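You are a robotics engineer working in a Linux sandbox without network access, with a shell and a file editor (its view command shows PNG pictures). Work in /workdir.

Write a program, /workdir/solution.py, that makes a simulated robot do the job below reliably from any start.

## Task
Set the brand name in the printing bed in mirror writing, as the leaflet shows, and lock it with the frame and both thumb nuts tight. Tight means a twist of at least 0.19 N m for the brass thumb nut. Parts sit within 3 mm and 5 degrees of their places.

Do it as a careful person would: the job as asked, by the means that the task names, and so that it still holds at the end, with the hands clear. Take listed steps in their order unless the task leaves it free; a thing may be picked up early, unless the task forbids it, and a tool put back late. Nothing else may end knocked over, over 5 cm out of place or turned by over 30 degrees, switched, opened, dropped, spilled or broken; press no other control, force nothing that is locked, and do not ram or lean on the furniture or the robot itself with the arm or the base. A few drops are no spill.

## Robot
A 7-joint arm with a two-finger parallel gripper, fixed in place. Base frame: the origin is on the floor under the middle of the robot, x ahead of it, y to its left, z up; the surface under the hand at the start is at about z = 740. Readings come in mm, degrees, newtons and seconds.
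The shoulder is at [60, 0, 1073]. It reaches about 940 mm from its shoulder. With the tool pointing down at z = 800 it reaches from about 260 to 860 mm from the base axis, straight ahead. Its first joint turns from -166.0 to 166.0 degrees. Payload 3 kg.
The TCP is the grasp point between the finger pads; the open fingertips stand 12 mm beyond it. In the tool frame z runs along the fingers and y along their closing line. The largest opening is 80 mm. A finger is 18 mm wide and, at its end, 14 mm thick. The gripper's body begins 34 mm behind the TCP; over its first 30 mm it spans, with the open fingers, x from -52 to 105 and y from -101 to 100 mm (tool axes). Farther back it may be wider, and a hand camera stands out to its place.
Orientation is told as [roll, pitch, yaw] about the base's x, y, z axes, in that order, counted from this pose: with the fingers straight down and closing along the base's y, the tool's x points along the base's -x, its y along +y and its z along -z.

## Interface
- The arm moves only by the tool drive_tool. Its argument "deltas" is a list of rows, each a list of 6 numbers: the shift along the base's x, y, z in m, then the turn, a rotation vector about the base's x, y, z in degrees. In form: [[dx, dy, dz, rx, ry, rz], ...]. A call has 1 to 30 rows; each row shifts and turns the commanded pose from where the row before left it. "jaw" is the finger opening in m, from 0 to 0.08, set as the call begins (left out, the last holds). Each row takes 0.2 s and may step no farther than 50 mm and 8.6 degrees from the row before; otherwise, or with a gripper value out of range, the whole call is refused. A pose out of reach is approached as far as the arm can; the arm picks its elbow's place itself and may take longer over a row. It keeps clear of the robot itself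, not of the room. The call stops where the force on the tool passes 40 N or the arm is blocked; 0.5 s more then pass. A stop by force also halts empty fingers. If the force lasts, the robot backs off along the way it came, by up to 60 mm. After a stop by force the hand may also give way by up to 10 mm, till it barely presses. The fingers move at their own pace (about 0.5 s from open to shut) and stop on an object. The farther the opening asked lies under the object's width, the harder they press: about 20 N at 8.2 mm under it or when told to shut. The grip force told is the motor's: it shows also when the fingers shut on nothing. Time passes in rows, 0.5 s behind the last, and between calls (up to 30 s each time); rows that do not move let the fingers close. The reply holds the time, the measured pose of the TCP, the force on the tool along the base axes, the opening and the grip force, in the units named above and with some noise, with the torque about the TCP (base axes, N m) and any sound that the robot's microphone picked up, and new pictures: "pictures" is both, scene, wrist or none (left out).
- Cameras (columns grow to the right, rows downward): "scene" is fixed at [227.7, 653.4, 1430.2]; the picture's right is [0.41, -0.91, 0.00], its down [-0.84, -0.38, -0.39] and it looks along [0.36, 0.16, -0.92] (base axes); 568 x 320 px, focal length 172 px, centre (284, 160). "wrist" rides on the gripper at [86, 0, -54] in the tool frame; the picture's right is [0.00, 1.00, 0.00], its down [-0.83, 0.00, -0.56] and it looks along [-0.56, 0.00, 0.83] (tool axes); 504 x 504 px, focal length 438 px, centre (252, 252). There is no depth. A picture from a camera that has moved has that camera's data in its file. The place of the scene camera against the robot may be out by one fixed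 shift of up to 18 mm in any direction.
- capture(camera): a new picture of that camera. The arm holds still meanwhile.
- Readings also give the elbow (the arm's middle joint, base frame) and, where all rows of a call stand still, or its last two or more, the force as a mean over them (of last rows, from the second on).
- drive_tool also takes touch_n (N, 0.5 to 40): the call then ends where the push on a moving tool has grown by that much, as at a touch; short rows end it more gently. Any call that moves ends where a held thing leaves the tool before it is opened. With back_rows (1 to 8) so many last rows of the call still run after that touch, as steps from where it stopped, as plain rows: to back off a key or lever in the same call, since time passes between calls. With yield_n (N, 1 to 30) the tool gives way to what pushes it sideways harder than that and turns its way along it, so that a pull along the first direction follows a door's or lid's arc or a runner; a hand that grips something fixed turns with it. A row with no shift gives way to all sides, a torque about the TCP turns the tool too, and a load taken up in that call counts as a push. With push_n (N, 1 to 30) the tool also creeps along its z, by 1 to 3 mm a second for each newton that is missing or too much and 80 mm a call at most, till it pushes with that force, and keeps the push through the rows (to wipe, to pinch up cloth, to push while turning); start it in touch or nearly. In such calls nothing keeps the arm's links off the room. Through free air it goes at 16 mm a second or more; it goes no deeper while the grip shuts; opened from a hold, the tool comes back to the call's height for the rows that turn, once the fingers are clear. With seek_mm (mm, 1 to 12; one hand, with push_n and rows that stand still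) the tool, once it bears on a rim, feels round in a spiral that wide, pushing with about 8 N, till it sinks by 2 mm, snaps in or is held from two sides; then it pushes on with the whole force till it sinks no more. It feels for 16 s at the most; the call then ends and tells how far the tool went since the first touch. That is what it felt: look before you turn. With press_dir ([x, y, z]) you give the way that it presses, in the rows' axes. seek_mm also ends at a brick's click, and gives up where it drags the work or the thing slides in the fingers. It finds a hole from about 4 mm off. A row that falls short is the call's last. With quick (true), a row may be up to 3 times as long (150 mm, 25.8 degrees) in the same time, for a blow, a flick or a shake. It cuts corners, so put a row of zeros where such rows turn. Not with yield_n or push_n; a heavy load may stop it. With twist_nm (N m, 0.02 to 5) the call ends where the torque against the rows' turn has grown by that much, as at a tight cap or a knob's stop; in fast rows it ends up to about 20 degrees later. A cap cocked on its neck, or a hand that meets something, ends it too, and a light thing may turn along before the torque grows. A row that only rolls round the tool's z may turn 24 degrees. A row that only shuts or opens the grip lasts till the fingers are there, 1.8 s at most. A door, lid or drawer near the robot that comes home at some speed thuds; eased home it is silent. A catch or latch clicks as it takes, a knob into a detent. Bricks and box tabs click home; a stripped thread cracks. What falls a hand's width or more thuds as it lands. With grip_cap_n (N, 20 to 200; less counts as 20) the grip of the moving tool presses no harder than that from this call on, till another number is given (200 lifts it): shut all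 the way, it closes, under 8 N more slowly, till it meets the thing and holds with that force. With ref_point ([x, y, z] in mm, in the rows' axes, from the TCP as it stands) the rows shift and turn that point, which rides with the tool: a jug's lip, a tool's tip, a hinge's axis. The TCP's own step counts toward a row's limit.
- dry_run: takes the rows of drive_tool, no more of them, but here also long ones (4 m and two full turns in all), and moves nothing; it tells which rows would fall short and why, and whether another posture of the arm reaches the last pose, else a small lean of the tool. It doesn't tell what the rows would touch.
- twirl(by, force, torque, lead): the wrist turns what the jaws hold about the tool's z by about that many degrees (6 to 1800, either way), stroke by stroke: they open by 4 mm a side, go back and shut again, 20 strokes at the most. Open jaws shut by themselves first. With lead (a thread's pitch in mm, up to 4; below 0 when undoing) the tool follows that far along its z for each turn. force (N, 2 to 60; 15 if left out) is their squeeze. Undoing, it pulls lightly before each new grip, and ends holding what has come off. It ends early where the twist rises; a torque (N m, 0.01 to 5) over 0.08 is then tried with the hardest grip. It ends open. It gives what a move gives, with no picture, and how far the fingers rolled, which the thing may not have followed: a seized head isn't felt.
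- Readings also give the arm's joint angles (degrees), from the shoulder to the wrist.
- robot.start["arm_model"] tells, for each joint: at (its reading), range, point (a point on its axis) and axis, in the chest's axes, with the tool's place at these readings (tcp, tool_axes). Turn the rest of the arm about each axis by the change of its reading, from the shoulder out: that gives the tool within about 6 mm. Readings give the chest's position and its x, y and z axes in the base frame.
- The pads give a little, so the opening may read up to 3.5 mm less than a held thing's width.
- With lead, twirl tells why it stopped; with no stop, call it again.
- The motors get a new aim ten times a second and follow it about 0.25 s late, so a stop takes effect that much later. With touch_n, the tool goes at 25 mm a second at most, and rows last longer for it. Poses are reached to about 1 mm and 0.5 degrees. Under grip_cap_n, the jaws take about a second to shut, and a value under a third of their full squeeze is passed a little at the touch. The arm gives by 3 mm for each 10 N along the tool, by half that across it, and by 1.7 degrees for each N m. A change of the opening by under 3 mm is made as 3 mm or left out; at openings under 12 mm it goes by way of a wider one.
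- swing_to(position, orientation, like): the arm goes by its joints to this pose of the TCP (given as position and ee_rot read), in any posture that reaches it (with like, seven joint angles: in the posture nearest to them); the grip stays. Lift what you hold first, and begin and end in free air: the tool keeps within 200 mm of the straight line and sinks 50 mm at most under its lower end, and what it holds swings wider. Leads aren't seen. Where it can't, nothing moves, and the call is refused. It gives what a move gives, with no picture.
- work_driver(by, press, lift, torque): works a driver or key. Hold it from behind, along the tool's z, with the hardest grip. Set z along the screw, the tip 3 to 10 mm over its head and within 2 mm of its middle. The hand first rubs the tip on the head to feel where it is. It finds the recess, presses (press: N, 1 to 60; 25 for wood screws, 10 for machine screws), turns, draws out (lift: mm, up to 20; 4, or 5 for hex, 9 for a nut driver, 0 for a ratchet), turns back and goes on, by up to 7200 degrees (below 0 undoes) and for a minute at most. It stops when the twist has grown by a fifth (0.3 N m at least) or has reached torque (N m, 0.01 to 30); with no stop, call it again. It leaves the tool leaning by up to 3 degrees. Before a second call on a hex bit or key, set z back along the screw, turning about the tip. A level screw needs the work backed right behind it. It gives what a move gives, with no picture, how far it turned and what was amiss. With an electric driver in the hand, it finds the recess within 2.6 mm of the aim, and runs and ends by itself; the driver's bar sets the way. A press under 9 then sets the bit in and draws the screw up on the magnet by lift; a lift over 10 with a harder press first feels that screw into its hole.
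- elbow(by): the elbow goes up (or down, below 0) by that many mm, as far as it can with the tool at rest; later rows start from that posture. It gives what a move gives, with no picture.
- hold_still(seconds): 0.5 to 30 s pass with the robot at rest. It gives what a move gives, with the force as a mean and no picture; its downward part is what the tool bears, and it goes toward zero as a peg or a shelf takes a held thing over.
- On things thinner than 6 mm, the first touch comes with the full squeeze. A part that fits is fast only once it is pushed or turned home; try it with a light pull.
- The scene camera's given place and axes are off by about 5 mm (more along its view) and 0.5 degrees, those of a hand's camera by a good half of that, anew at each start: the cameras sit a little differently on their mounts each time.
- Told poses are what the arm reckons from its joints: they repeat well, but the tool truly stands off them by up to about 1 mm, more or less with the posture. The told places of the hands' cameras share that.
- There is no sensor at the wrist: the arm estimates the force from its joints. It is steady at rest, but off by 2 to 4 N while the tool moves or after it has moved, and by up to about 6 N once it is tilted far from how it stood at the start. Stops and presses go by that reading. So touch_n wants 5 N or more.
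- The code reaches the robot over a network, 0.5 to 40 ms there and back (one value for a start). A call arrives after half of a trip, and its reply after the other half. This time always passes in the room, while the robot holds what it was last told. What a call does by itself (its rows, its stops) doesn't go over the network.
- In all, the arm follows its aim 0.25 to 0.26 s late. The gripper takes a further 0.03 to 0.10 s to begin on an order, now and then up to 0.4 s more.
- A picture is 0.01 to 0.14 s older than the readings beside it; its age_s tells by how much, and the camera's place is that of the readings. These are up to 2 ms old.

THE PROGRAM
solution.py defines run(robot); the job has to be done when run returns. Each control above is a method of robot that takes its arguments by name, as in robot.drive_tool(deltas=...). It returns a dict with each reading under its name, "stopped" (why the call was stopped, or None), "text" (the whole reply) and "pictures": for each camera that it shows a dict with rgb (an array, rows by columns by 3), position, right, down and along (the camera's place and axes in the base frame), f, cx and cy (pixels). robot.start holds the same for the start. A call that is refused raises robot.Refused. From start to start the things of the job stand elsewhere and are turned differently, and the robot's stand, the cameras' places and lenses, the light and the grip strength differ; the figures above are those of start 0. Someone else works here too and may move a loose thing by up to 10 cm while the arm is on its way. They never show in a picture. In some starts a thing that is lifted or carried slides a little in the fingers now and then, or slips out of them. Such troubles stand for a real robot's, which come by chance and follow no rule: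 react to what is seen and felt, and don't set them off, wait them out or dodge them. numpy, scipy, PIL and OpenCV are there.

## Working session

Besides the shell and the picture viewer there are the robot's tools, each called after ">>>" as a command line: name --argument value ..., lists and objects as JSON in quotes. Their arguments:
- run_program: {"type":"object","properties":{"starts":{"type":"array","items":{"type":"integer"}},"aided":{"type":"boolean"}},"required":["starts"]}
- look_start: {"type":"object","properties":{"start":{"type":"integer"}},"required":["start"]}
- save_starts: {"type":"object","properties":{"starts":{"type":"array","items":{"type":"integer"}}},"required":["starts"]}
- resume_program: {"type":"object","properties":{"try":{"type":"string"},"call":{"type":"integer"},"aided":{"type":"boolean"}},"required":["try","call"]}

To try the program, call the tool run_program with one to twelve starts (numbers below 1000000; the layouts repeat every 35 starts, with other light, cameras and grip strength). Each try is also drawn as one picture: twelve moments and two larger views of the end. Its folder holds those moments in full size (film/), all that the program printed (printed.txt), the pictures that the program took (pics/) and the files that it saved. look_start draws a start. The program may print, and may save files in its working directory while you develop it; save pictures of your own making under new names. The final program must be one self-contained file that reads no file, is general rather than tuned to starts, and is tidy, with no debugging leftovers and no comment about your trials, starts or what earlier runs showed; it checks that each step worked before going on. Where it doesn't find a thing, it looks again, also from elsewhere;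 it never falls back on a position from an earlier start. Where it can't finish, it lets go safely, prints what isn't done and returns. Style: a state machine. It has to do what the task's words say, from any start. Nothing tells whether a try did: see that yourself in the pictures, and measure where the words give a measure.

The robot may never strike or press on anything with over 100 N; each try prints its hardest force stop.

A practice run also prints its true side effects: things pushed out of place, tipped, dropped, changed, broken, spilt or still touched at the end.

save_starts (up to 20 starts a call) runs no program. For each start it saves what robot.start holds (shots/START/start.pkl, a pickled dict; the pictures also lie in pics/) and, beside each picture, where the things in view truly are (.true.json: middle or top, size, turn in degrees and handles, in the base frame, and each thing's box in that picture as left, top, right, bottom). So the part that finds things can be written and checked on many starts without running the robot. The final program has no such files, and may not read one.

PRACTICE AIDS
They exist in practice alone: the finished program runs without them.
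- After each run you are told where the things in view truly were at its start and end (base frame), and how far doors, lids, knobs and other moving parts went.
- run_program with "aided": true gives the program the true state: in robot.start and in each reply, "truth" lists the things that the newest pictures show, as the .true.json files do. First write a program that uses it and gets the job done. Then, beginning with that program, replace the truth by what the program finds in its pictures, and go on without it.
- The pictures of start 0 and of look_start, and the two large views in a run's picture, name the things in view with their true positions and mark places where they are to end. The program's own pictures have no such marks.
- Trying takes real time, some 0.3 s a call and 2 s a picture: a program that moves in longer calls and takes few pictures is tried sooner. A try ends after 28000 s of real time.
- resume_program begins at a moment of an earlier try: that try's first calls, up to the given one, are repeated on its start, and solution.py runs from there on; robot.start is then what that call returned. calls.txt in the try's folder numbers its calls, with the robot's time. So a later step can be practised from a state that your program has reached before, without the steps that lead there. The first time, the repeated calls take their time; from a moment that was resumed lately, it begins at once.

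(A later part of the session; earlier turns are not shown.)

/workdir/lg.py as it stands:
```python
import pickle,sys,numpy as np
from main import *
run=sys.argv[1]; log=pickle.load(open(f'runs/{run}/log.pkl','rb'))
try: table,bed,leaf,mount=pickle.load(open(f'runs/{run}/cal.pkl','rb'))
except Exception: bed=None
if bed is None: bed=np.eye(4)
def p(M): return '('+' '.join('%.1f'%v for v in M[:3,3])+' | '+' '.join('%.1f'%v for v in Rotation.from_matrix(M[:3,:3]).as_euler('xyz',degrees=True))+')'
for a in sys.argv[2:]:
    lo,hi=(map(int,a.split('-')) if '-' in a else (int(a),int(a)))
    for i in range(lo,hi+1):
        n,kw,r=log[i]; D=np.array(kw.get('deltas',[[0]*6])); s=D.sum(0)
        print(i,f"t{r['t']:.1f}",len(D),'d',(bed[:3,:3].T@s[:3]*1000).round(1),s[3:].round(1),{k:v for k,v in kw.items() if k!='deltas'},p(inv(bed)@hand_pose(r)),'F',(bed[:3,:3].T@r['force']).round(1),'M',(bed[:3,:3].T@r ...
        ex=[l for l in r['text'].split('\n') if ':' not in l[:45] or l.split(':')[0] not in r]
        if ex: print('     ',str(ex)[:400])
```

```bash
cd /workdir; cat src/p5_scene.py
```

```text
# ---------------------------------------------------------------------------------------------
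# What stands on the table, and room for the hand
# ---------------------------------------------------------------------------------------------

HAND_BOXES = [box(46, 101, 34, 100, x=6), box(34, 24, 34, 100, x=-74),
              box(52, 52, 100, 160), box(75, 75, 160, 290)]
WRIST_RADIUS = 65.0
UPRIGHT = 8.0                   # a part that leans less counts as upright


def filled(boxes, spacing=(5.0, 5.0, 10.0)):
    """A grid of points through each of the boxes."""
    grids = [np.meshgrid(*(np.linspace(a, b, int(np.ceil((b - a) / step)) + 1)
                           for a, b, step in zip(low, high, spacing))) for low, high in boxes]
    return np.vstack([np.stack(grid, -1).reshape(-1, 3) for grid in grids])


def gap(boxes, place, points, enough=30.0):
    """The least distance from the points to the boxes at this pose, up to what is enough."""
    local = apply(inv(place), points)
    local = local[((local > np.min(boxes, (0, 1)) - enough)
                   & (local < np.max(boxes, (0, 1)) + enough)).all(1)]
    return min(norm(np.maximum(np.maximum(low - local, local - high), 0), axis=1).min(initial=enough)
               for low, high in boxes)


def lowest(boxes, place):
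    return apply(place, corners(boxes))[:, 2].min()


def rests(name):
    """The directions in a part that may point up as it lies on the table, each with its cost."""
    sideways = []
    if name in BRAND:
        slope = (FOOT_LENGTH - BODY_LENGTH) / 2 / (BODY_TOP - FOOT_TOP)
        sideways = [(1, 0, 0), (-1, 0, 0), (0, 1, -slope), (0, -1, -slope)]
    elif name in NUTS:
        sideways = [(x, y, 0) for x, y in circle(1.0)]
    return [(UP, 0.0), *((unit(np.array(up)), 45.0) for up in sideways), (-UP, 90.0)]


def laid(name, place, up, level):
    """The part's pose on this level once it has turned so that this direction of it points up."""
    shape, direction = SHAPES[name], place[:3, :3] @ up
    axis = unit(np.cross(direction, UP) + [1e-9, 0, 0])
    turned = nudge([0, 0, 0, *(axis * np.degrees(np.arccos(np.clip(direction[2], -1, 1))))]) @ place
    turned[:3, 3] += apply(place, shape.balance) - apply(turned, shape.balance)
    return raised(turned, level - apply(turned, shape.outline)[:, 2].min())


class Scene:
    """The poses of the known things, and the space that other things may take up."""

    LEVELS = np.arange(4.0, 125.0, 10.0)

    def __init__(self, table):
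        self.table = table
        self.bed = self.leaflet = None
        self.loose = {}             # parts, in the base frame
        self.seated = {}            # parts, in the bed's frame
        self.feet = np.empty((0, 3))    # points where things have stood on the table
        self.cells = self.votes = None
        self.clutter = np.empty((0, 3))

    def things(self, without=None):
        things = [(BED, self.bed), (LEAFLET, self.leaflet)]
        things += [(SHAPES[name], place) for name, place in self.loose.items() if name != without]
        things += [(SHAPES[name], self.bed @ place) for name, place in self.seated.items()]
        return [(shape, place) for shape, place in things if place is not None]

    def seated_boxes(self, place=np.eye(4), without=None):
        """The bulk of the seated parts, in a frame that has this pose in the bed's."""
        return [bounds(apply(inv(place) @ seat, part)) for name, seat in self.seated.items()
                if name != without for part in SHAPES[name].boxes]

    def stands(self, place):
        """Whether a part at this pose stands upright on the table."""
        return tilt_of(place) < UPRIGHT and abs(place[2, 3] - self.table) < 2.5

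    def stood_up(self, place):
        return pose(*place[:2, 3], self.table, yaw_of(place))

    def settled(self, name, place):
        """The part's pose as it was seen, but squarely on the table if it lies there."""
        up = max((up for up, _ in rests(name)), key=lambda up: up @ place[2, :3])
        square = laid(name, place, up, self.table)
        near = norm(turn_between(place, square)) < UPRIGHT and abs(square - place)[2, 3] < 2.5
        return square if near else place

    def beside_bed(self, place):
        x, y, _ = apply(inv(self.bed), place[:3, 3])
        return abs(x) > BED_LENGTH / 2 + 3 or abs(y) > BED_WIDTH / 2 + 3

    def on_bed(self, name):
        """Whether some of this loose part lies in or over the bed."""
        x, y, _ = apply(inv(self.bed) @ self.loose[name], filled(SHAPES[name].boxes)).T
        return ((abs(x) < BED_LENGTH / 2) & (abs(y) < POCKET_WIDTH / 2)).any()

    def take(self, name):
        """Notes that the part is lifted; the table is bare where it stood."""
        place = self.loose.pop(name)
        if self.stands(place):
            half = SHAPES[name].outline.max(0)[:2] + 18.0
            under = (abs(apply(inv(place), self.cells[0])[..., :2]) < half).all(-1)
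            self.votes[0][under & (self.votes[0] <= 0)] = -100

    def seat(self, name):
        self.loose.pop(name, None)
        self.seated[name] = seats_of(name)[0]

    def presume_seated(self):
        """Counts the parts that lie at their seats as seated, till an inspection tells better."""
        for name, place in list(self.loose.items()):
            if apart(place, self.bed @ seats_of(name)[0]) < 10:
                self.seat(name)

    def unseat(self, name):
        self.loose[name] = self.bed @ self.seated.pop(name)

    def known_points(self, without=None):
        return np.vstack([np.empty((0, 3))] + [apply(place, filled(shape.boxes))
                                               for shape, place in self.things(without)])

    def carve(self, views):
        """Narrows down the space of the unknown things by further views."""
        if self.cells is None:
            steps = np.arange(-700.0, 701.0, 5.0)
            grid = np.meshgrid(steps, self.LEVELS, steps, indexing="xy")
            self.cells = self.bed[:3, 3] + np.stack([grid[0], grid[2], grid[1]], -1)
            self.votes = np.zeros(self.cells.shape[:-1])
        feet = np.vstack([apply(place, corners(shape.boxes)) for shape, place in self.things()])
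        self.feet = np.vstack([self.feet, feet[feet[:, 2] < self.table + 10]])
        for view in views:
            votes = clutter_votes(view, self.things())
            self.votes += [sample(votes, view.project(level), cv2.INTER_NEAREST)
                           for level in self.cells]
        taken = self.votes > 1.2
        for under, over in zip(taken, taken[1:]):
            over &= cv2.dilate(under.astype(np.uint8), np.ones((3, 3))) > 0
        self.clutter = self.cells[taken]

    def seen_bare(self, points):
        """Whether the bare table has been seen at all of these points."""
        return (sample(self.votes[0], (points - self.cells[0, 0, 0])[:, 1::-1] / 5.0,
                       cv2.INTER_NEAREST) < -50).all()


# ---------------------------------------------------------------------------------------------
# Planning grasps and ways
# ---------------------------------------------------------------------------------------------

# The hand's pose in the part's frame, the width gripped, the opening to come with, how much deeper
# the fingers should get if they can, and whether the part can be set into the bed with this grasp.
Grasp = namedtuple("Grasp", "hand width opening sink sets")

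# The directions in a part that point up as it is let go, and once it has come to rest.
Landing = namedtuple("Landing", "cost release rest")

JAW_PLAY = 12.0                 # how much wider than a part the fingers open
HOVER = 70.0
MOST_TILT = 55.0
PAD = filled([box(FINGER_HALF_WIDTH - 1, 0, 1 - FINGER_TIP, 7)], (2.0, 1.0, 2.0))

# For each part: the height in the bed's frame where it may first catch, the height where the
# hand can let go of it, and how far it is swayed in x, y and yaw to get it down.
ENTRIES = {**dict.fromkeys(BRAND, (BED_TOP, POCKET_FLOOR + 4, (0.3, 1.2, 1.0))),
           "frame": (POCKET_FLOOR + GLYPH_TOP, FRAME_SEAT + 4, (1.0, 1.2, 0.6)),
           **dict.fromkeys(NUTS, (STUD_TOP + 1, NUT_START, (1.5, 1.5, 0.0)))}


def carry_height(shape=None):
    """How high over the table a part is carried; the frame's ends dip if it tips a little."""
    return 74.0 if shape is SHAPES["frame"] else 55.0


def setting_grasps(name):
    """The grasps from straight above that can set a part into the bed, each with its cost."""
    def grasp(hand, width, sink=0):
        return Grasp(hand, width, width + JAW_PLAY, sink, True)

    if name in BRAND:
        aside = max(0.0, FINGER_HALF_WIDTH + 2.5 - WIDTH[name] / 2)
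        for flip, yaw in itertools.product((0, 180) if name in SYMMETRIC else (0,), (180, 0)):
            yield grasp(pose(yaw=flip) @ pose(-aside, 0, 27, yaw), BODY_LENGTH), 0 if yaw else 4
    elif name in NUTS:
        for yaw in range(0, 360, 20):
            yield grasp(pose(0, 0, FINGER_TIP + 2, yaw), 2 * NUT_RADIUS), 0
    else:
        for yaw, x in itertools.product((0, 180), (-16, -28, 0, 14)):
            yield grasp(pose(yaw=yaw) @ pose(x, 0, FINGER_TIP + 1), FRAME_WIDTH, 4), abs(x + 16) / 5


def pinches(faces, heights):
    """Hand poses all round the closing line, with the width met and the share of pad on it.

    Each pair of faces is told by its half breadth, bottom, top and width; the widest comes first.
    """
    for pitch, height, back in itertools.product(np.arange(0, 360, 7.5), heights, (3, 7, 12, 17)):
        hand = pose(z=height, pitch=pitch) @ pose(z=back)
        x, _, z = apply(hand, PAD).T
        for half, bottom, top, width in faces:
            inside = np.min([half - abs(x), z - bottom, top - z], 0)
            if inside.max() > -2.5:
                if (inside > 0).mean() >= 0.2:
                    yield hand, width, (inside > 0).mean()
                break


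def moving_grasps(name, upright):
    """The grasps from any side that serve to move or to turn a part, each with its cost."""
    if name == "frame":
        plate = (FRAME_LENGTH - WINDOW_LENGTH) / 2
        for yaw, side, pitch in itertools.product((90, 270), (-1, 1), range(-40, 41, 10)):
            tips = pose(side * (FRAME_LENGTH - plate) / 2, 0, 1, yaw, pitch)
            hand = tips @ pose(z=FINGER_TIP + FINGER_HALF_WIDTH * abs(np.tan(np.radians(pitch))))
            yield Grasp(hand, plate, plate + JAW_PLAY, 7, False), 20 + abs(pitch) / 4
        return
    # Each entry holds the turns of the closing line, the faces that it meets, and heights on them.
    endwise = [pose(z=SHAPES[name].outline[:, 2].max() / 2, roll=roll) for roll in (-90, 90)]
    if name in NUTS:
        ways = [([pose(yaw=yaw) for yaw in range(0, 360, 15)],
                 [(6, NUT_COLLAR, NUT_HEIGHT, 2 * NUT_RADIUS)], (6, 9)),
                (endwise, [(COLLAR_RADIUS, -COLLAR_RADIUS, COLLAR_RADIUS, NUT_HEIGHT)], (0,))]
    else:
        half = WIDTH[name] / 2
        ways = [([pose(), pose(yaw=180)],
                 [(half, 0, FOOT_TOP, FOOT_LENGTH), (half, 0, BODY_TOP, BODY_LENGTH)], (6, 21, 25)),
                ([pose(yaw=90), pose(yaw=270)], [(BODY_LENGTH / 2, 0, BODY_TOP, 2 * half)], (10, 20)),
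                (endwise, [(half - 2, -14, 14, GLYPH_TOP)], (-7, 0, 7))]
    for turns, faces, heights in ways:
        for hand, width, share in pinches(faces, heights):
            # A block far away is taken askew if need be; it turns straight as the fingers shut.
            loosely = upright and name in BRAND and 20 < tilt_of(hand) < 50
            for turn, askew in itertools.product(turns, (0, -12, 12, -24, 24) if loosely else (0,)):
                opening = width + JAW_PLAY + 0.75 * abs(askew)
                yield (Grasp(pose(yaw=askew) @ turn @ hand, width, opening, 0, False),
                       20 + 20 * max(0.0, 0.6 - share) + abs(askew) / 2)


def squared(name, hand):
    """The hand's pose in a part's frame once the shut fingers have turned the part straight."""
    askew = (np.degrees(np.arctan2(hand[1, 1], hand[0, 1])) + 45) % 90 - 45
    return pose(yaw=-askew) @ hand if name in BRAND and abs(hand[2, 1]) < 0.5 else hand


def over_table(hand, opening, ups, levels):
    """Whether the hand is clear of a table, for one or several upward directions and levels."""
    fingers, body = ((apply(hand, corners(boxes)) @ ups.T).min(0)
                     for boxes in (finger_boxes(opening), HAND_BOXES))
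    return ((ups @ hand[:3, 2] >= np.cos(np.radians(MOST_TILT)))
            & (fingers > levels - 1.0) & (body > levels + 3.0))


def landing(name, hand, opening):
    """How to let go of a part so that it comes to lie as near to upright as the hand allows."""
    shape, leans = SHAPES[name], np.arange(0.0, 70.0, 2.0)
    best = Landing(200.0, hand[:3, 2], UP)
    for rest, cost in rests(name):
        if cost < best.cost and rest @ hand[:3, 2] > -0.5:
            across = unit(np.cross(np.cross(rest, hand[:3, 2] + [1e-6, 2e-6, 3e-6]), rest))
            ups = np.c_[np.cos(np.radians(leans)), np.sin(np.radians(leans))] @ [rest, across]
            levels = (shape.outline @ ups.T).min(0)
            falls_back = np.logical_and.accumulate(np.diff(ups @ shape.balance - levels) > 0)
            usable = np.flatnonzero(over_table(hand, opening, ups, levels)[:-3] & falls_back[2:])
            if len(usable) and cost + max(0.0, leans[usable[0]] - 6) < best.cost:
                best = Landing(cost + max(0.0, leans[usable[0]] - 6), ups[usable[0]], rest)
    return best


def seats_of(name):
    """The poses in the bed's frame that a part may end in."""
    if name in BRAND:
        index = BRAND.index(name)
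        spare = POCKET_LENGTH - sum(WIDTH.values())
        x = (POCKET_LENGTH / 2 - sum(WIDTH[letter] for letter in BRAND[:index]) - WIDTH[name] / 2
             - spare * (0.2 + 0.075 * index))
        return [pose(x, 0, POCKET_FLOOR, yaw) for yaw in ((0, 180) if name in SYMMETRIC else (0,))]
    if name in NUTS:
        x = STUD_X if name == NUTS[0] else -STUD_X
        return [pose(x, 0, NUT_SEAT, yaw) for yaw in range(0, 360, 20)]
    return [pose(0, 0, FRAME_SEAT, yaw) for yaw in (0, 180)]


class Planner:
    def __init__(self, arm, scene):
        self.arm, self.scene = arm, scene
        self.tried = []             # poses to take or to put down a part; none is tried thrice

    def room(self, hand, points):
        """The room that the hand's body and the wrist have at this pose."""
        wrist = self.arm.wrist(hand)
        return min(gap(HAND_BOXES, hand, points), wrist[2] - self.scene.table - WRIST_RADIUS,
                   norm(points - wrist, axis=1).min(initial=1000) - WRIST_RADIUS)

    def feasible(self, hand, spare_reach=3.0):
        """Whether the arm gets there; leaning sideways, the last joint needs more to spare."""
        sideways = abs(hand[:3, 2] @ pose(yaw=self.arm.bearing(hand[:3, 3]))[:3, 1])
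        return (self.arm.reaches(hand, spare_reach, 12 + 100 * max(0.0, sideways - 0.3))
                and sum(apart(hand, other) < 12 and norm(step_between(hand, other)) < 12
                        for other in self.tried) < 2)

    def seat_for(self, name, held):
        """The seat that the part can be set into, held like this, or None; best mid-range."""
        if name in NUTS and (norm(held[:2, 3]) > 2.0 or tilt_of(held) > 3.0):
            return None
        # The fingers mustn't stand out over the letter before.
        most_aside = WIDTH[name] / 2 - FINGER_HALF_WIDTH + 1 if name in BRAND[1:] else np.inf
        seats = [seat for seat in seats_of(name)
                 if (seat @ inv(held))[0, 3] - seat[0, 3] < most_aside
                 and self.arm.reaches(self.scene.bed @ seat @ inv(held), spare_roll=20)]
        return max(seats, default=None,
                   key=lambda seat: self.arm.spare_roll(self.scene.bed @ seat @ inv(held)))

    def grasps(self, name, place):
        """The grasps that the table allows for a part that lies like this, each with its cost."""
        table, upright = self.scene.table, name == "frame" or tilt_of(place) < UPRIGHT
        for grasp, cost in [*moving_grasps(name, upright), *(setting_grasps(name) if upright else ())]:
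            hand = place @ grasp.hand
            if (abs(hand[2, 1]) < 0.5 and over_table(hand, grasp.opening, UP, table)
                    and (not grasp.sets or self.seat_for(name, inv(grasp.hand)) is not None)):
                cost += 2 * max(0.0, table + 2 - lowest(finger_boxes(grasp.opening), hand))
                if not grasp.sets:
                    cost += landing(name, squared(name, grasp.hand), grasp.opening).cost
                yield grasp, cost + tilt_of(hand) / 4

    def best_grasp(self, name, place, grasps):
        """The best of these grasps for the part at this pose, and its cost; or None."""
        scene, options = self.scene, []
        for grasp, cost in grasps:
            hand = place @ grasp.hand
            if self.feasible(hand):
                cost += max(0.0, 15 - self.arm.spare_reach(hand))
                cost += norm(turn_between(self.arm.aim, hand)) / 100
                options.append((cost, len(options), grasp))
        best, least, known = None, 250.0, scene.known_points(without=name)
        for cost, _, grasp in sorted(options):
            hands = [place @ grasp.hand @ pose(z=back) for back in (0, HOVER / 2)]
            for points, weight in ((known, 1.0), (scene.clutter, 0.4)):
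                if cost < least:
                    body = min(self.room(hand, points) for hand in hands)
                    fingers = min(gap(finger_boxes(grasp.opening), hand, points) for hand in hands)
                    cost += weight * (300 * max(0.0, 1 - body / 10) ** 2
                                      + 60 * max(0.0, 1 - fingers / 4) ** 2 + 100 * (fingers == 0))
            if cost < least:
                best, least = grasp, cost
        return best, least

    def free_place(self, name, held, opening):
        """Where to let go of the held part so that it can be taken afresh from the bare table.

        Gives its pose as it is let go and its pose at rest, or None.
        """
        scene, shape, now = self.scene, SHAPES[name], self.arm.aim @ held
        points = np.vstack([scene.known_points(without=name), scene.clutter])
        _, release, rest = landing(name, inv(held), opening)
        release = laid(name, np.eye(4), release, 0.0)
        rest = laid(name, release, rest, 0.0)
        grasps = list(self.grasps(name, raised(rest, scene.table)))
        least = min((cost for _, cost in grasps), default=0.0)
        low, high = bounds(apply(release, shape.outline))
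        first, last = bounds(apply(inv(scene.bed), scene.feet))
        inset = min(high[0] - low[0], 100.0) / 2 + 10
        spots = [scene.bed @ pose(x, y, 0, yaw) for x in np.arange(first[0] + inset, last[0] - inset, 20)
                 for y in np.arange(first[1] + inset, last[1] - inset, 20) for yaw in range(0, 360, 20)]
        spots.sort(key=lambda spot: apart(spot, now) + norm(turn_between(now, spot @ release)) / 2)
        for margin, slack in ((25.0, 10), (12.0, 10), (4.0, 10), (4.0, 60)):
            ground = filled([[(*low[:2] - margin, 0), (*high[:2] + margin, 0)]])
            good = [(grasp, cost) for grasp, cost in grasps if cost < least + slack]
            for spot in spots:
                hand = spot @ release @ inv(held)
                if (scene.seen_bare(apply(spot, ground))
                        and self.feasible(hand, 10) and self.arm.spare_bend(hand) > 20
                        and self.arm.reaches(raised(spot, 25), 30, -90)
                        and gap(shape.boxes, spot @ release, points) > margin
                        and all(self.room(hand @ pose(z=back), points) > 10 for back in (0, HOVER))
                        and gap(finger_boxes(opening), hand, points) > 8
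                        and self.best_grasp(name, spot @ rest, good)[1] < least + slack):
                    return spot @ release, spot @ rest
        return None

    def way(self, goal, opening, load):
        """Poses up, across at the least clear height, and down; load is (shape, pose in hand)."""
        arm, scene = self.arm, self.scene
        points = np.vstack([scene.known_points(), scene.clutter])
        fingers = finger_boxes(opening)

        def clear(hand):
            bulks = [(fingers, hand, carry_height())]
            bulks += [(shape.boxes, hand @ held, carry_height(shape)) for shape, held in load]
            return (arm.spare_reach(hand) > 2 and arm.spare_bend(hand) > 3
                    and lowest(HAND_BOXES, hand) > scene.table + 40 and self.room(hand, points) > 12
                    and all(lowest(boxes, place) > scene.table + height - 5
                            and gap(boxes, place, points) > 5 for boxes, place, height in bulks))

        def drawn_in(hand, by):
            return nudge([*(-by * pose(yaw=arm.bearing(hand[:3, 3]))[:3, 0]), 0, 0, 0]) @ hand

        for lift, inward in sorted(itertools.product(range(0, 300, 15), (0, 60, 130, -120)),
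                                   key=lambda each: each[0] + abs(each[1]) / 2):
            height = min(arm.aim[2, 3], goal[2, 3]) + lift
            first, last = (raised(end, max(0.0, height - end[2, 3])) for end in (arm.aim, goal))
            stops = [first, drawn_in(first, inward), drawn_in(last, inward), last]
            across = [hand for leg in zip(stops, stops[1:]) for hand in arm.line(*leg, 20, 7.5)]
            if all(clear(hand) for hand in across):
                stops = [arm.aim, *stops, goal]
                return [hand for leg in zip(stops, stops[1:])
                        for hand in arm.line(*leg, 25.0 if load else 40.0)]
        return None
```

```bash
cd /workdir; cat src/p6_job.py
```

```text
# ---------------------------------------------------------------------------------------------
# The job
# ---------------------------------------------------------------------------------------------

TABLE_HEIGHT = 740.0            # roughly; it is felt once the bed is found
FULL_OPENING = 80.0
TIGHT = 0.19                    # N m
NUT_GRIP = 30.0                 # N; with it the fingers slide at well over that twist
NUT_STROKES = 18
STEPS = (*BRAND, "frame", *NUTS)
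TRIES_PER_STEP = 16


class State(enum.Enum):
    FIND_BED = enum.auto()
    FIND_LEAFLET = enum.auto()
    CALIBRATE = enum.auto()
    SURVEY = enum.auto()
    CHOOSE = enum.auto()
    LOCATE = enum.auto()
    SEARCH = enum.auto()
    PICK = enum.auto()
    SHIFT = enum.auto()
    SET = enum.auto()
    TIGHTEN = enum.auto()
    INSPECT = enum.auto()
    RECOVER = enum.auto()
    GIVE_UP = enum.auto()
    WITHDRAW = enum.auto()
    DONE = enum.auto()


class Setback(Exception):
    """A step didn't go as planned; it may be tried again."""


class Job:
    """The state machine. Each state is the method of its name, which gives the next state."""

    def __init__(self, robot):
        self.robot = robot
        self.arm = Arm(robot)
        self.camera = Camera(robot.start)
        self.scene = Scene(TABLE_HEIGHT)
        self.planner = Planner(self.arm, self.scene)
        self.calibrated = False
        self.part = None            # the name of the part being worked on
        self.grasp = None
        self.held = None            # its pose in the hand frame, while it is held
        self.tries = Counter()
        self.searched = []          # points where it was sought in vain
        self.tight = set()
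        self.trouble = None

    def run(self, state=State.FIND_BED):
        while state is not State.DONE:
            try:
                state = getattr(self, state.name.lower())()
            except (Setback, self.robot.Refused) as setback:
                self.trouble = str(setback)
                state = State.DONE if state in (State.GIVE_UP, State.WITHDRAW) else State.RECOVER

    def open_steps(self):
        return [name for name in STEPS
                if name not in self.scene.seated or name in NUTS and name not in self.tight]

    # Moving and looking

    def view(self):
        held = None if self.held is None else apply(self.held, corners(SHAPES[self.part].boxes))
        return View(self.arm.reading, self.camera, held)

    def travel(self, goal, **options):
        load = [] if self.held is None else [(SHAPES[self.part], self.held)]
        way = self.planner.way(goal, self.arm.opening, load)
        if way is None:
            raise Setback("there is no clear way for the hand")
        if not self.arm.follow(way, **options):
            raise Setback("the arm was stopped on its way")

    def look_at(self, target, distance, yaws, pitches=(20, 10, 0, -10, -20, -30)):
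        """A view of the target from the first of these attitudes that has room, or None."""
        points = np.vstack([self.scene.known_points(), self.scene.clutter])
        for pitch, yaw in itertools.product(pitches, yaws):
            hand = pose(yaw=yaw, pitch=pitch)
            hand[:3, 3] = target - apply(hand @ self.camera.mount, [0, -0.05 * distance, distance])
            if (self.arm.reaches(hand, 10, 20) and self.planner.room(hand, points) > 25
                    and gap(finger_boxes(FULL_OPENING), hand, points) > 25
                    and norm(hand[:2, 3] - self.arm.shoulder[:2]) > 240):
                self.travel(hand, picture=True, jaw=FULL_OPENING / 1000)
                return self.view()
        return None

    def views_round(self, place, distance):
        """Views of this place from up to four sides, each taken when it is asked for."""
        target = place[:3, 3] + [0, 0, 15]
        for turn in (0, 155, 80, -70):
            view = self.look_at(target, distance, [self.arm.bearing(target) + turn],
                                (10, 20, 0, -10, -20))
            if view:
                yield view

    def observe(self, views):
        """Notes the frame and the standing parts that the views show; gives their names."""
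        scene, fits = self.scene, {}
        blocks = [found for view in views for found in find_blocks(view, scene.table)]
        for letter, found in sorted(blocks, key=lambda each: each[1].matched):
            if letter not in scene.seated and found.matched > 0.65 and scene.beside_bed(found.pose):
                fits[letter] = found.pose
        nuts = [found for view in views for found in find_nuts(view, scene.table)]
        for found in sorted(nuts, key=lambda each: -each.matched):
            free = [nut for nut in NUTS if nut not in scene.seated and nut not in fits]
            if free and scene.beside_bed(found.pose) and all(
                    apart(found.pose, fits[nut]) > 20 for nut in NUTS if nut in fits):
                fits[min(free, key=lambda nut: apart(scene.loose[nut], found.pose)
                         if nut in scene.loose else 20)] = found.pose
        if "frame" not in scene.seated and (self.part == "frame" or "frame" not in scene.loose):
            found = Fit(None, 0.0, 0.0)
            if "frame" in scene.loose:
                found = fit(views, SHAPES["frame"], scene.loose["frame"], (3, 3, 3, 3, 1, 1))
            for height in (15, 30, 45):
                if found.matched < 0.85:
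                    found = max([found, *find_frames(views, scene.table + height)],
                                key=lambda each: each.matched)
            if found.matched > 0.6 and found.shown > 0.4:
                fits["frame"] = scene.settled("frame", found.pose)
        scene.loose.update(fits)
        return set(fits)

    def observe_anyhow(self, views, near, reach, searched=()):
        """Notes the part where it doesn't stand on the table; gives whether it was found."""
        name, scene = self.part, self.scene
        scene.loose.pop(name, None)
        if name != "frame":
            place = Silhouettes(views, SHAPES[name], scene).find(near, reach, searched)
            if place is not None:
                scene.loose[name] = scene.settled(name, place)
        return name in scene.loose

    def refit_bed(self, view):
        """The bed's pose as it is seen from close by, where the arm's own errors cancel."""
        scene = self.scene
        found = fit([view], BED.behind(scene.seated_boxes()), scene.bed, (1.5, 1.5, 0.1, 0, 0, 0.2))
        if found.matched < 0.4 and found.shown > 0.1:
            raise Setback("the bed isn't where it was")
        return found.pose

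    def refit_held(self, view):
        """Sees how the part lies in the fingers, where it may have slid or swung."""
        shape, spread = SHAPES[self.part], (3, 0.5, 3, 1, 5, 1)
        found = fit_held(view, shape, self.held, spread)
        if found.matched < 0.5:
            guesses = [pose(x, 0, z, 0, pitch) @ self.held for x, z, pitch
                       in itertools.product((-5, 0, 5), (0, -5, -10), (-20, -10, 0, 10, 20))]
            found = max((fit_held(view, shape, guess, spread) for guess in guesses),
                        key=lambda each: each.matched)
        if found.matched < 0.4:
            raise Setback(f"the part '{self.part}' isn't seen in the hand")
        self.held = found.pose

    def seen_seated(self, views, name):
        """The part's pose in the bed's frame if the views show it in its seat, else None."""
        scene, seat = self.scene, seats_of(name)[0]
        if name in NUTS:
            fits = [fit(views, NUT, scene.bed @ pose(*seat[:2, 3], z), (0.3, 0.3, 2, 0, 0, 0))
                    for z in (NUT_SEAT, NUT_START)]
            found, within = max(fits, key=lambda each: each.matched), (1.5, 1.5, 8.0, 1, 1, 1)
        elif name in BRAND:
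            found = fit(views, FACES[name], scene.bed @ seat, (2, 2, 2, 0, 0, 2))
            within = (2.4, 2.0, 2.4, 1, 1, 4.0)
        elif any(looks_framed(view, scene.bed) for view in views):
            found = fit(views, SHAPES[name].behind(scene.seated_boxes(seat, without=name)),
                        scene.bed @ seat, (2, 2, 2, 2, 0.5, 0.5))
            within = (2.4, 2.0, 1.8, 4.0, 1.0, 2.0)
        else:
            return None
        place = inv(scene.bed) @ found.pose
        place[2, 3] = max(place[2, 3], seat[2, 3] - 1.0)    # nothing can sit deeper than its seat
        seated = found.matched > 0.55 and (abs(step_between(seat, place)) < within).all()
        return place if seated else None

    # Gripping

    def plan_grasp(self):
        """Chooses the grasp for the part as it lies; gives its cost."""
        name, place = self.part, self.scene.loose[self.part]
        self.grasp, cost = self.planner.best_grasp(name, place, self.planner.grasps(name, place))
        return cost

    def holds(self):
        return self.grasp.width - 5.0 < self.arm.opening < self.grasp.opening - JAW_PLAY + 2.5

    def lift(self, **options):
        """Raises the held part to the height at which it is carried."""
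        arm, shape = self.arm, SHAPES[self.part]
        bottom = lowest(shape.boxes, arm.aim @ self.held) - self.scene.table
        rise = max(carry_height(shape) + 2 - bottom, 20.0)
        return arm.move(raised(arm.aim, rise), step=15.0, **options)

    def let_go(self):
        """Opens the fingers and draws them out."""
        self.held = None
        self.arm.set_jaw(self.grasp.opening)
        self.arm.feel(self.arm.aim @ pose(z=12), 10.0)
        self.arm.move(self.arm.aim @ pose(z=HOVER - 12), step=20.0)

    # States

    def find_bed(self):
        """Looks round from high up, to both sides of where the hand is."""
        arm, scene = self.arm, self.scene
        arm.move(raised(arm.aim, max(0.0, scene.table + 350 - arm.aim[2, 3])))
        first = arm.bearing(arm.aim[:3, 3])
        bearings = sorted(first + np.arange(-105, 106, 35),
                          key=lambda bearing: abs(bearing - first) + abs(bearing) / 10)
        for radius, bearing in itertools.product((560, 720, 420), bearings):
            target = apply(pose(*arm.shoulder[:2], scene.table, bearing), [radius, 0, 0])
            view = self.look_at(target, 470, [bearing], (10, 0, -10))
            bed = view and find_bed(view, scene.table, BED.behind(scene.seated_boxes()))
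            if bed is not None:
                scene.bed = bed
                arm.unwind()
                return State.INSPECT if self.calibrated else State.FIND_LEAFLET
        raise Setback("the printing bed wasn't found")

    def find_leaflet(self):
        """Finds the leaflet that stands behind the bed, so as to keep clear of it."""
        scene = self.scene
        for distance, x in itertools.product((520, 430), (0, 120, -120)):
            view = self.look_at(apply(scene.bed, [x, 260, 80]), distance, [yaw_of(scene.bed) + 90],
                                (-10, -20))
            scene.leaflet = view and find_leaflet(view, scene.bed)
            if scene.leaflet is not None:
                break
        return State.CALIBRATE

    def calibrate(self):
        """Finds the camera's mount from views of the bed, and feels the bed's height."""
        scene, arm = self.scene, self.arm
        views = [self.look_at(apply(scene.bed, [0, 0, BED_TOP]), 330, [yaw_of(scene.bed) + turn],
                              (10, 0, -10)) for turn in (20, 100, 180)]
        views = [view for view in views if view]
        found = calibrate(views, scene.bed, 4.0) if views else None
        if found is None or found.matched < 0.5:
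            raise Setback("the views of the bed don't agree")
        scene.bed = found.pose
        on_top = scene.bed @ pose(POCKET_LENGTH / 2 + 16, 0, BED_TOP + FINGER_TIP, 180)
        self.travel(raised(on_top, 45), jaw=0.0)
        if arm.feel(raised(on_top, 10)) or not arm.feel(raised(on_top, -10), 5.0, step=0.7):
            raise Setback("the bed's top wasn't felt where it was seen")
        scene.table = scene.bed[2, 3] = arm.hand[2, 3] - FINGER_TIP - BED_TOP
        for x in (60, -100):
            self.travel(scene.bed @ pose(x, 0, 100, 180))
            arm.set_jaw(FULL_OPENING, picture=True)
            views.append(self.view())
        found = calibrate(views, scene.bed, 0.0)
        if found.matched < 0.5:
            raise Setback("the views of the bed don't agree")
        scene.bed, self.calibrated = found.pose, True
        return State.SURVEY

    def survey(self):
        """Looks over the table round the bed, along two rows and from two sides."""
        views = []
        for y, xs, turn in ((110, range(300, -501, -160), 155), (-70, range(-500, 301, 160), 0)):
            for x in xs:
                target = apply(self.scene.bed, [x, y, 15])
                views.append(self.look_at(target, 400, [self.arm.bearing(target) + turn]))
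        views = [view for view in views if view]
        if self.part not in self.observe(views) and self.part is not None:
            self.observe_anyhow(views, apply(self.scene.bed, [-100, 0, 0]), 560, self.searched)
        self.scene.carve(views)
        return State.CHOOSE

    def choose(self):
        """Takes up the first open step; what comes after a letter must be off the bed for it."""
        scene = self.scene
        if not self.open_steps():
            return State.WITHDRAW
        name = self.open_steps()[0]
        for later in STEPS[STEPS.index(name) + 1:] if name in BRAND else ():
            if later in scene.seated:
                scene.unseat(later)
            if later in scene.loose and scene.on_bed(later):
                name = later
        self.part = name
        self.tries[name] += 1
        if self.tries[name] > TRIES_PER_STEP:
            return State.GIVE_UP
        if name in scene.seated:
            return State.TIGHTEN
        if name not in scene.loose:
            self.tries[name] += 2
            self.trouble = f"the part '{name}' wasn't found"
            return State.SURVEY
        return State.LOCATE if scene.stands(scene.loose[name]) else State.SEARCH

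    def locate(self):
        """Looks at the part, from further sides while it isn't seen or is hard to get at."""
        name, scene, seen = self.part, self.scene, False
        for view in self.views_round(scene.loose[name], 380 if name == "frame" else 280):
            seen |= name in self.observe([view])
            if seen:
                scene.carve([view])
                if self.plan_grasp() < 30:
                    break
        return State.PICK if seen else State.SEARCH

    def search(self):
        """Looks from all sides for a part that may have fallen, and may lie anyhow."""
        name, scene = self.part, self.scene
        near = scene.loose[name][:3, 3]
        views = list(self.views_round(scene.loose[name], 380 if name == "frame" else 340))
        seen = name in self.observe(views) and fit(
            views, SHAPES[name], scene.loose[name], (1, 1, 0.1, 0, 0, 1)).matched > 0.5
        if not seen and not self.observe_anyhow(views, near, 180):
            self.searched.append(near)
            return State.CHOOSE
        self.searched.clear()
        scene.carve(views)
        if seen and scene.stands(scene.loose[name]):
            return State.INSPECT
        self.plan_grasp()
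        return State.PICK

    def pick(self):
        """Comes down on the part by feel, grips and lifts it."""
        name, scene, arm, grasp = self.part, self.scene, self.arm, self.grasp
        if grasp is None:
            raise Setback(f"the part '{name}' can't be reached")
        place = scene.loose[name]
        self.planner.tried.append(place @ grasp.hand)
        self.travel(place @ grasp.hand @ pose(z=HOVER), picture=True, jaw=grasp.opening / 1000)
        if grasp.sets or name == "frame" or scene.stands(place):
            spread = np.array([2, 2, 1, 1, 0.3, 0.5] if name == "frame" else [2, 2, 1, 1, 1, 2.0])
            if scene.stands(place):
                spread[2:5] = 0.1, 0, 0
            place, matched, _ = fit([self.view()], SHAPES[name], place, spread)
            if matched < 0.5:
                raise Setback(f"the part '{name}' isn't where it was")
        hand = place @ grasp.hand
        arm.move(hand @ pose(z=HOVER - 10))
        arm.feel(hand @ pose(z=-grasp.sink), 7.0)
        if step_between(hand, arm.hand)[2] > 2.5:
            raise Setback(f"the hand met something over the part '{name}'")
        arm.set_jaw(0.0)
        if not self.holds():
            raise Setback(f"the part '{name}' wasn't gripped")
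        x, _, z, _, pitch, _ = step_between(arm.hand, hand)
        self.held = pose(x, 0, z, 0, pitch) @ inv(squared(name, grasp.hand))
        sets = grasp.sets and not scene.on_bed(name)
        scene.take(name)
        if not self.lift(picture=sets):
            raise Setback(f"the part '{name}' wasn't lifted")
        if not sets:
            return State.SHIFT
        self.refit_held(self.view())
        return State.SET

    def shift(self):
        """Puts the part down, as upright as may be, where it can be taken afresh."""
        name, scene, arm = self.part, self.scene, self.arm
        places = self.planner.free_place(name, self.held, self.grasp.opening)
        if places is None:
            raise Setback(f"there is no free place for the part '{name}'")
        hand = places[0] @ inv(self.held)
        self.planner.tried.append(hand)
        self.travel(raised(hand, carry_height(SHAPES[name])))
        if not any(arm.feel(raised(hand, -depth)) for depth in (6, 20)) or arm.empty:
            raise Setback(f"the part '{name}' wasn't put down")
        scene.loose[name] = places[1]
        self.let_go()
        return State.INSPECT

    def set(self):
        """Lowers the part into its seat by feel, swaying it where it catches."""
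        name, scene, arm = self.part, self.scene, self.arm
        seat = self.planner.seat_for(name, self.held)
        if seat is None:
            return State.SHIFT
        mouth, home, sway = ENTRIES[name]
        last_in_row = name in BRAND[1:] and STEPS[STEPS.index(name) + 1] not in scene.seated
        aside = pose(x=-3.0 if last_in_row else 0.0)
        over_seat = raised(scene.bed @ aside @ seat, carry_height(SHAPES[name]) - seat[2, 3])
        self.travel(over_seat @ inv(self.held), picture=True)
        view = self.view()
        self.refit_held(view)
        if self.planner.seat_for(name, self.held) is None:
            return State.SHIFT
        bed = scene.bed if name == "frame" else self.refit_bed(view)
        hand = bed @ seat @ inv(self.held)
        clearance = mouth + 2 - seat[2, 3]
        arm.feel(raised(bed @ aside @ seat, clearance) @ inv(self.held))
        arm.settle(raised(hand, clearance), self.held[:3, 3])
        for attempt in range(4):
            if attempt:
                arm.jiggle(sway, 6.0)
            arm.feel(raised(arm.aim, hand[2, 3] - 3 - arm.aim[2, 3]))
            short = (arm.hand @ self.held)[2, 3] - scene.table - home
            if short < 1.8 or not self.holds():
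                break
        if short >= 1.8 or name in NUTS and short < -3.0 or not self.holds():
            raise Setback(f"the part '{name}' didn't go into its seat")
        scene.seat(name)
        self.planner.tried.clear()
        if name in NUTS:
            self.tight.discard(name)
            return State.TIGHTEN
        self.let_go()
        return State.INSPECT

    def tighten(self):
        """Screws the nut down until the fingers slide on it, and measures the twist it stands."""
        name, scene, arm = self.part, self.scene, self.arm
        opening = 2 * NUT_RADIUS + JAW_PLAY
        self.grasp = Grasp(pose(z=FINGER_TIP + 4), 2 * NUT_RADIUS, opening, 0, True)
        grip = scene.bed @ self.planner.seat_for(name, inv(self.grasp.hand)) @ self.grasp.hand
        if self.held is None:
            self.travel(raised(grip, HOVER), jaw=opening / 1000)
            if arm.feel(grip):
                raise Setback(f"the hand met something over the {name}")
        self.held, self.trouble = None, f"the {name} didn't get tight"
        slides = []
        for _ in range(NUT_STROKES):
            arm.set_jaw(0.0, grip_cap_n=NUT_GRIP)
            if not self.holds():
                break
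            slides.append(arm.stroke(end=110))
            arm.set_jaw(opening)
            arm.roll_to(-130)
            arm.move(pose(*grip[:3, 3], yaw_of(arm.aim)))
            if sum(slides[-4:]) >= 3 and max(arm.twist(opening) for _ in range(12)) >= TIGHT:
                self.tight.add(name)
                break
        self.let_go()
        return State.INSPECT

    def inspect(self):
        """Looks at what has been set from two sides or more; what is amiss is an open step again.

        Once a nut is on, the parts under it stay as they were seen.
        """
        scene, views = self.scene, []
        scene.presume_seated()
        amiss = [nut for nut in NUTS if nut in scene.seated] or list(scene.seated)
        for turn in (90, 170, 20, 130):
            view = self.look_at(apply(scene.bed, [0, 0, BED_TOP]), 330, [yaw_of(scene.bed) + turn],
                                (5, 15, -10, -20))
            if view is None:
                continue
            bed = fit([view], BED.behind(scene.seated_boxes()), scene.bed, (2, 2, 0.1, 0, 0, 1))
            if bed.matched < 0.5:
                return State.FIND_BED
            if not views:
                scene.bed = bed.pose
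                self.arm.unwind()
            view.hand = scene.bed @ inv(bed.pose) @ view.hand
            views.append(view)
            for name in amiss.copy() if len(views) > 1 else ():
                place = self.seen_seated(views, name)
                if place is not None:
                    amiss.remove(name)
                    if name in NUTS and place[2, 3] > NUT_SEAT + 1.5:
                        self.tight.discard(name)
            if not amiss:
                break
        scene.carve(views)
        for name in amiss:
            self.trouble = f"the part '{name}' isn't in its seat"
            scene.unseat(name)
        return State.CHOOSE

    def recover(self):
        """Gets the hand clear after a setback, and sees what it still holds."""
        name, scene, arm = self.part, self.scene, self.arm
        self.tries[name] += 1
        if self.tries[name] > TRIES_PER_STEP:
            return State.GIVE_UP
        arm.follow([arm.aim] * 2)
        if self.held is not None and arm.empty:
            scene.loose[name], self.held = scene.stood_up(arm.hand @ self.held), None
            scene.presume_seated()
        if self.held is not None:
            self.lift(touch_n=15.0)
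            again = self.grasp.sets and self.holds() and self.tries[name] % 3 == 2
            return State.SET if again else State.SHIFT
        arm.set_jaw(min(FULL_OPENING, arm.opening + JAW_PLAY))
        arm.feel(arm.aim @ pose(z=max(0.0, scene.table + 90 - arm.aim[2, 3])), 15.0)
        if arm.spare_bend(arm.aim) < 15:
            arm.move(pose(*arm.aim[:3, 3], yaw_of(arm.aim)))
        if not self.calibrated:
            return State.FIND_BED
        return State.SEARCH if name in scene.loose else State.INSPECT

    def give_up(self):
        """Sets down what is held, and tells what isn't done."""
        print(f"Not done: {', '.join(self.open_steps())}. Last trouble: {self.trouble}.")
        if self.held is not None:
            drop = lowest(SHAPES[self.part].boxes, self.arm.hand @ self.held) - self.scene.table
            self.arm.feel(raised(self.arm.aim, -drop - 5))
            self.let_go()
        return State.WITHDRAW

    def withdraw(self):
        self.arm.move(raised(self.arm.aim, max(0.0, self.scene.table + 220 - self.arm.aim[2, 3])))
        return State.DONE


def run(robot):
    Job(robot).run()
```

```bash
cd /workdir; head -20 runs/029_start23/say.txt; head -12 runs/029_start23/calls.txt | cut -c1-300; python3 lg.py 029_start23 0-8; cat sy.py; cat ed.py; cat dbg/log.py
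```

```text
[0] DROPS [np.str_('M'), np.str_('T'), 'first nut', 'frame', 'second nut']
[0] FIND_BED  t=0
[2] FIND_LEAFLET  t=3
[3] CALIBRATE  t=7
[4]     stop: stopped in row 7: the force on the tool passed its limit at 40 N (the readings are from after the stop); the c [842.1, 157.4, 1020.0] [1.5, 0.2, 2.4] 79.9 
[4]   !! Setback the arm was stopped on its way
[4] RECOVER  t=9
[7] FIND_BED  t=12
[11] FIND_LEAFLET  t=23
[12] CALIBRATE  t=26
[18]     stop: touch [507.4, 92.6, 774.7] [0.5, 1.3, 1.1] 0.0 
[22]     table 740.7 mount (1.4 1.3 2.9 | 0.0 0.4 -0.1) leaflet True
[22] SURVEY  t=53
[33]     loose ['T', 'M', 'C', 'L', 'O', 'A', 'I', 'R', 'first nut', 'second nut', 'frame']
[33] LOCATE M t=84
[34]     at (-372.0 -150.2 -0.1 | 0.0 0.0 -93.5) grasp (0.0 1.8 16.8 | 0.0 -15.0 -90.0) (30.0, 42.0, 0, False) cost 24 TRUE ([-371.4, -150.1, 15.3], -93, 0)
[34] PICK M t=94
[39]     width 29.7 force 32.3 [-0.4, 0.9, -0.4]
[39] SHIFT M t=105
[41]     stop: touch [367.7, 527.7, 758.1] [0.6, 0.1, 1.5] 29.7 
1 0.7 s drive_tool
2 3.0 s drive_tool
3 6.6 s drive_tool
4 9.2 s drive_tool
5 10.1 s drive_tool
6 10.8 s drive_tool
7 11.5 s drive_tool
8 12.4 s drive_tool
9 15.8 s drive_tool
10 18.8 s drive_tool
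11 23.1 s drive_tool
12 26.1 s drive_tool
0 t0.0 1 d [0. 0. 0.] [0 0 0] {} (71.6 -116.2 315.5 | 0.0 0.0 90.4) F [0. 0. 0.] M [0. 0. 0.] w 79.9  
1 t0.7 1 d [ 0.   0.  33.9] [0. 0. 0.] {} (71.2 -116.4 349.5 | 0.0 -0.1 90.4) F [0.9 0.1 0.4] M [ 0.02  0.03 -0.13] w 79.9  
2 t3.0 9 d [-42.4 101.9  19.4] [-1.8  9.8 21.4] {'jaw': 0.08, 'pictures': 'wrist'} (28.8 -14.5 368.6 | -0.0 10.1 111.7) F [ 0.4 -0.1  1.9] M [ 0.02  0.05 -0.17] w 79.9  
3 t6.6 15 d [ 89.3 382.4  16.2] [  1.6 -29.5 -36.5] {'jaw': 0.08, 'pictures': 'wrist'} (118.5 368.5 384.7 | 0.2 -19.9 75.2) F [-1.   0.1  0.1] M [-0.02 -0.04 -0.13] w 79.9  
4 t9.2 10 d [-114.4  -48.3 -152.1] [ 1.7  9.8 10. ] {'jaw': 0.08, 'pictures': 'wrist'} (38.6 336.0 279.4 | 0.0 -13.4 82.3) F [-0.2  1.5  2.4] M [-0.18  0.07 -0.19] w 79.9 STOP 
5 t10.1 2 d [0. 0. 0.] [0. 0. 0.] {} (38.7 335.9 279.4 | -0.0 -13.3 82.3) F [-0.9  1.3  2.4] M [-0.19  0.08 -0.18] w 79.9  
6 t10.8 1 d [0. 0. 0.] [0. 0. 0.] {'jaw': 0.08} (38.9 335.9 279.4 | -0.1 -13.3 82.3) F [-0.7  1.1  2.3] M [-0.19  0.07 -0.17] w 79.9  
7 t11.5 1 d [0. 0. 0.] [-0.  0.  0.] {'touch_n': 15.0} (38.9 335.9 279.4 | -0.1 -13.4 82.3) F [-0.6  1.1  2.1] M [-0.18  0.07 -0.17] w 79.9  
8 t12.4 2 d [ 0.  0. 70.] [ 0.  0. -0.] {} (38.8 335.7 348.7 | -0.2 -13.3 82.3) F [-0.9  0.6 -0.1] M [-0.14 -0.17 -0.26] w 79.9  
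import sys,re
run,a,b=sys.argv[1],int(sys.argv[2]),int(sys.argv[3]); on=False
for l in open(f'runs/{run}/say.txt'):
    m=re.match(r'\[(\d+)\]',l)
    if m: on=a<=int(m[1])<=b
    if on and ('stop: touch' not in l or len(sys.argv)>4): print(l.rstrip()[:210])
def sub(fn,old,new):
    s=open(fn).read(); assert s.count(old)==1,(fn,old,s.count(old)); open(fn,'w').write(s.replace(old,new))
def between(fn,a,b,new):
    s=open(fn).read(); i=s.index(a); j=s.index(b,i); open(fn,'w').write(s[:i]+new+s[j:])
p1,p2,p3,p4,p5,p6=['src/'+n+'.py' for n in 'p1_shapes p2_vision p3_find p4_arm p5_scene p6_job'.split()]


import zlib as _zlib, pickle as _pickle, time as _time, traceback as _tb, builtins as _b, functools as _ft
_STATES={}
def say(*a):
    with open('say.txt','a') as f: _b.print(f'[{len(ROBOT.log)-1}]',*a,file=f)
import warnings as _w; _w.filterwarnings('ignore',message='Gimbal')
def _p(M):
    return '('+' '.join('%.1f'%v for v in M[:3,3])+' | '+' '.join('%.1f'%v for v in Rotation.from_matrix(M[:3,:3]).as_euler('xyz',degrees=True))+')'
class _Logged:
    def __init__(s,robot):
        s._r=robot; s.start=robot.start; s.Refused=robot.Refused; s.log=[('start',{},s._strip(robot.start))]
    def _strip(s,r):
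        r=dict(r); r['pictures']={k:{**v,'rgb':None} for k,v in r.get('pictures',{}).items()}; return r
    def __getattr__(s,name):
        def call(**kw):
            r=getattr(s._r,name)(**kw); s.log.append((name,kw,s._strip(r)))
            if name not in ('drive_tool',): say('   ',name,r['position'],np.round(s.log[-2][2]['joint angles']),np.round(r['joint angles']),r['stopped'] or '')
            elif r['stopped'] or r.get('heard'): say('    stop:',('touch' if 'as much as was asked' in (r['stopped'] or '') else (r['stopped'] or '')[:110]),r['position'],r['force'],r['grip_width'],r.get('heard') or '')
            return r
        return call
def _votes(sc):
    return None if sc.cells is None else (sc.cells[0,0,0].copy(),sc.votes.shape,_zlib.compress(np.int8(np.clip(np.round(sc.votes*2),-120,120)).tobytes(),3))
def _unvotes(sc,v):
    if v is None: return
    steps=np.arange(0,1401.,5); g=np.meshgrid(steps,sc.LEVELS-4,steps); sc.cells=v[0]+np.stack([g[0],g[2],g[1]],-1)
    sc.votes=np.frombuffer(_zlib.decompress(v[2]),np.int8).reshape(v[1])/2.
def _wrap_state(n):
    f=getattr(Job,n)
    def g(self):
        global JOB; JOB=self
        _STATES[len(ROBOT.log)-1,n]=_pickle.dumps(({k:v for k,v in vars(self).items() if k not in ('robot','arm','scene','planner','camera','grasp')},self.grasp and tuple(self.grasp),{k:v for k,v in vars(self.scene).items() if k not in ('cells','votes')},self.camera.told_mount,self.camera.mount,{k:v for k,v in vars(self.arm).items() if k not in ('robot','reading')},_votes(self.scene),self.planner.tried))
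        say(n.upper(),self.part or '', 't=%.0f'%self.arm.reading['t'])
        try: r=f(self)
        except Exception as e: say('  !!',type(e).__name__,e); raise
        if n in ('locate','search') and self.part in self.scene.loose: say('    at',_p(inv(self.scene.bed)@self.scene.loose[self.part]),*(('grasp',_p(self.grasp.hand),self.grasp[1:],'cost %.0f'%_COST[0]) if r is State.PICK and self.grasp else ()),_true(self))
        if n=='shift': say('    to',_p(inv(self.scene.bed)@self.scene.loose[self.part]),_true(self))
        if n=='pick': say('    width',self.arm.opening,'force',self.arm.reading['grip_force'],self.arm.reading['force'])
        if n=='set' and self.part in self.scene.seated: pass
        if n=='calibrate': say('    table %.1f'%self.scene.table,'mount',_p(inv(self.camera.told_mount)@self.camera.mount),'leaflet',self.scene.leaflet is not None)
        if n=='survey': say('    loose',list(self.scene.loose))
        return r
    setattr(Job,n,g)
for _s in State:
    if _s.name not in ('DONE','CHOOSE'): _wrap_state(_s.name.lower())
_LAST=[]; _COST=[0]
def _true(job):
    name=job.part; key=f'letter {name.lower()} block' if name in BRAND else 'frame' if name=='frame' else 'thumb nut'
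    for _,_,r in ROBOT.log[::-1]:
        T=[t for t in r.get('truth',[]) if key in t['name']]
        if T: return 'TRUE '+' '.join(str((np.round(apply(inv(job.scene.bed),t['centre']),1).tolist(),round(wrap(t['yaw']-yaw_of(job.scene.bed))),t.get('tilt'))) for t in T)
    return ''
_pg=Job.plan_grasp
def _plan(self):
    _COST[0]=_pg(self); return _COST[0]
Job.plan_grasp=_plan
_sf=Silhouettes.find
def _find(self,*a):
    r=_sf(self,*a); say('    silhouette',len(self.views),None if r is None else 'like %.2f tilt %.0f'%(self.likeness(r),tilt_of(r))); return r
Silhouettes.find=_find
_rh=Job.refit_held
def _refit_held(self,view):
    old=self.held; _rh(self,view); m=_fh(view,SHAPES[self.part],self.held,(.01,)*6); say('    held',_p(self.held),'change',_p(self.held@inv(old)),'m%.2f s%.2f'%m[1:])
Job.refit_held=_refit_held
_fh=fit_held
def fit_held(view,shape,guess,*a):
    r=_fh(view,shape,guess,*a); _LAST[:]=[r]; return r
_rb=Job.refit_bed
def _refit_bed(self,view):
    old=self.scene.bed; r=_rb(self,view); say('    bed change',_p(inv(old)@r),'m%.2f s%.2f'%_LF[0][1:]); return r
Job.refit_bed=_refit_bed
_ss=Job.seen_seated
def _seen(self,view,name):
    r=_ss(self,view,name); f=_LF[0]
    if r is None or name==self.part or self.part=='frame': say('    seated',len(view),name,'NO' if r is None else 'ok',_p(inv(self.scene.bed@seats_of(name)[0])@f.pose),'m%.2f'%f.matched)
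    return r
Job.seen_seated=_seen
_LF=[None]; _fit=fit
def fit(*a,**k):
    r=_LF[0]=_fit(*a,**k); return r
_tw0=Arm.twist
_TW=[]
def _twist(self,*a):
    r=_tw0(self,*a); _TW.append('%.2f'%r)
    if len(_TW)==12: say('    twist',*_TW,ROBOT.log[-2][2]['grip_force']); _TW.clear()
    return r
Arm.twist=_twist
_st0=Arm.stroke
def _stroke(self,**k):
    r=_st0(self,**k); L=[x[2] for x in ROBOT.log[-5:]]; say('    stroke',r,[x['grip_width'] for x in L],[x['moment'][2] for x in L],L[-1]['force'],L[-1]['position'],L[-1]['grip_force']); return r
Arm.stroke=_stroke
_jg=Arm.jiggle
def _jig(self,*a):
    say('    jiggle'); return _jg(self,*a)
Arm.jiggle=_jig
_run=globals().get('run')
def run(robot):
    global ROBOT
    ROBOT=r=_Logged(robot); t=_time.time()
    try: (globals().get('experiment') or _run)(r)
    except Exception: say(_tb.format_exc()); raise
    finally:
        _pickle.dump(r.log,open('log.pkl','wb')); print('real',round(_time.time()-t),'cpu',round(_time.process_time()),'calls',len(r.log))
        _pickle.dump(_STATES,open('states.pkl','wb'))
        if 'JOB' in globals(): _pickle.dump((JOB.scene.table,JOB.scene.bed,JOB.scene.leaflet,JOB.camera.mount),open('cal.pkl','wb'))
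```

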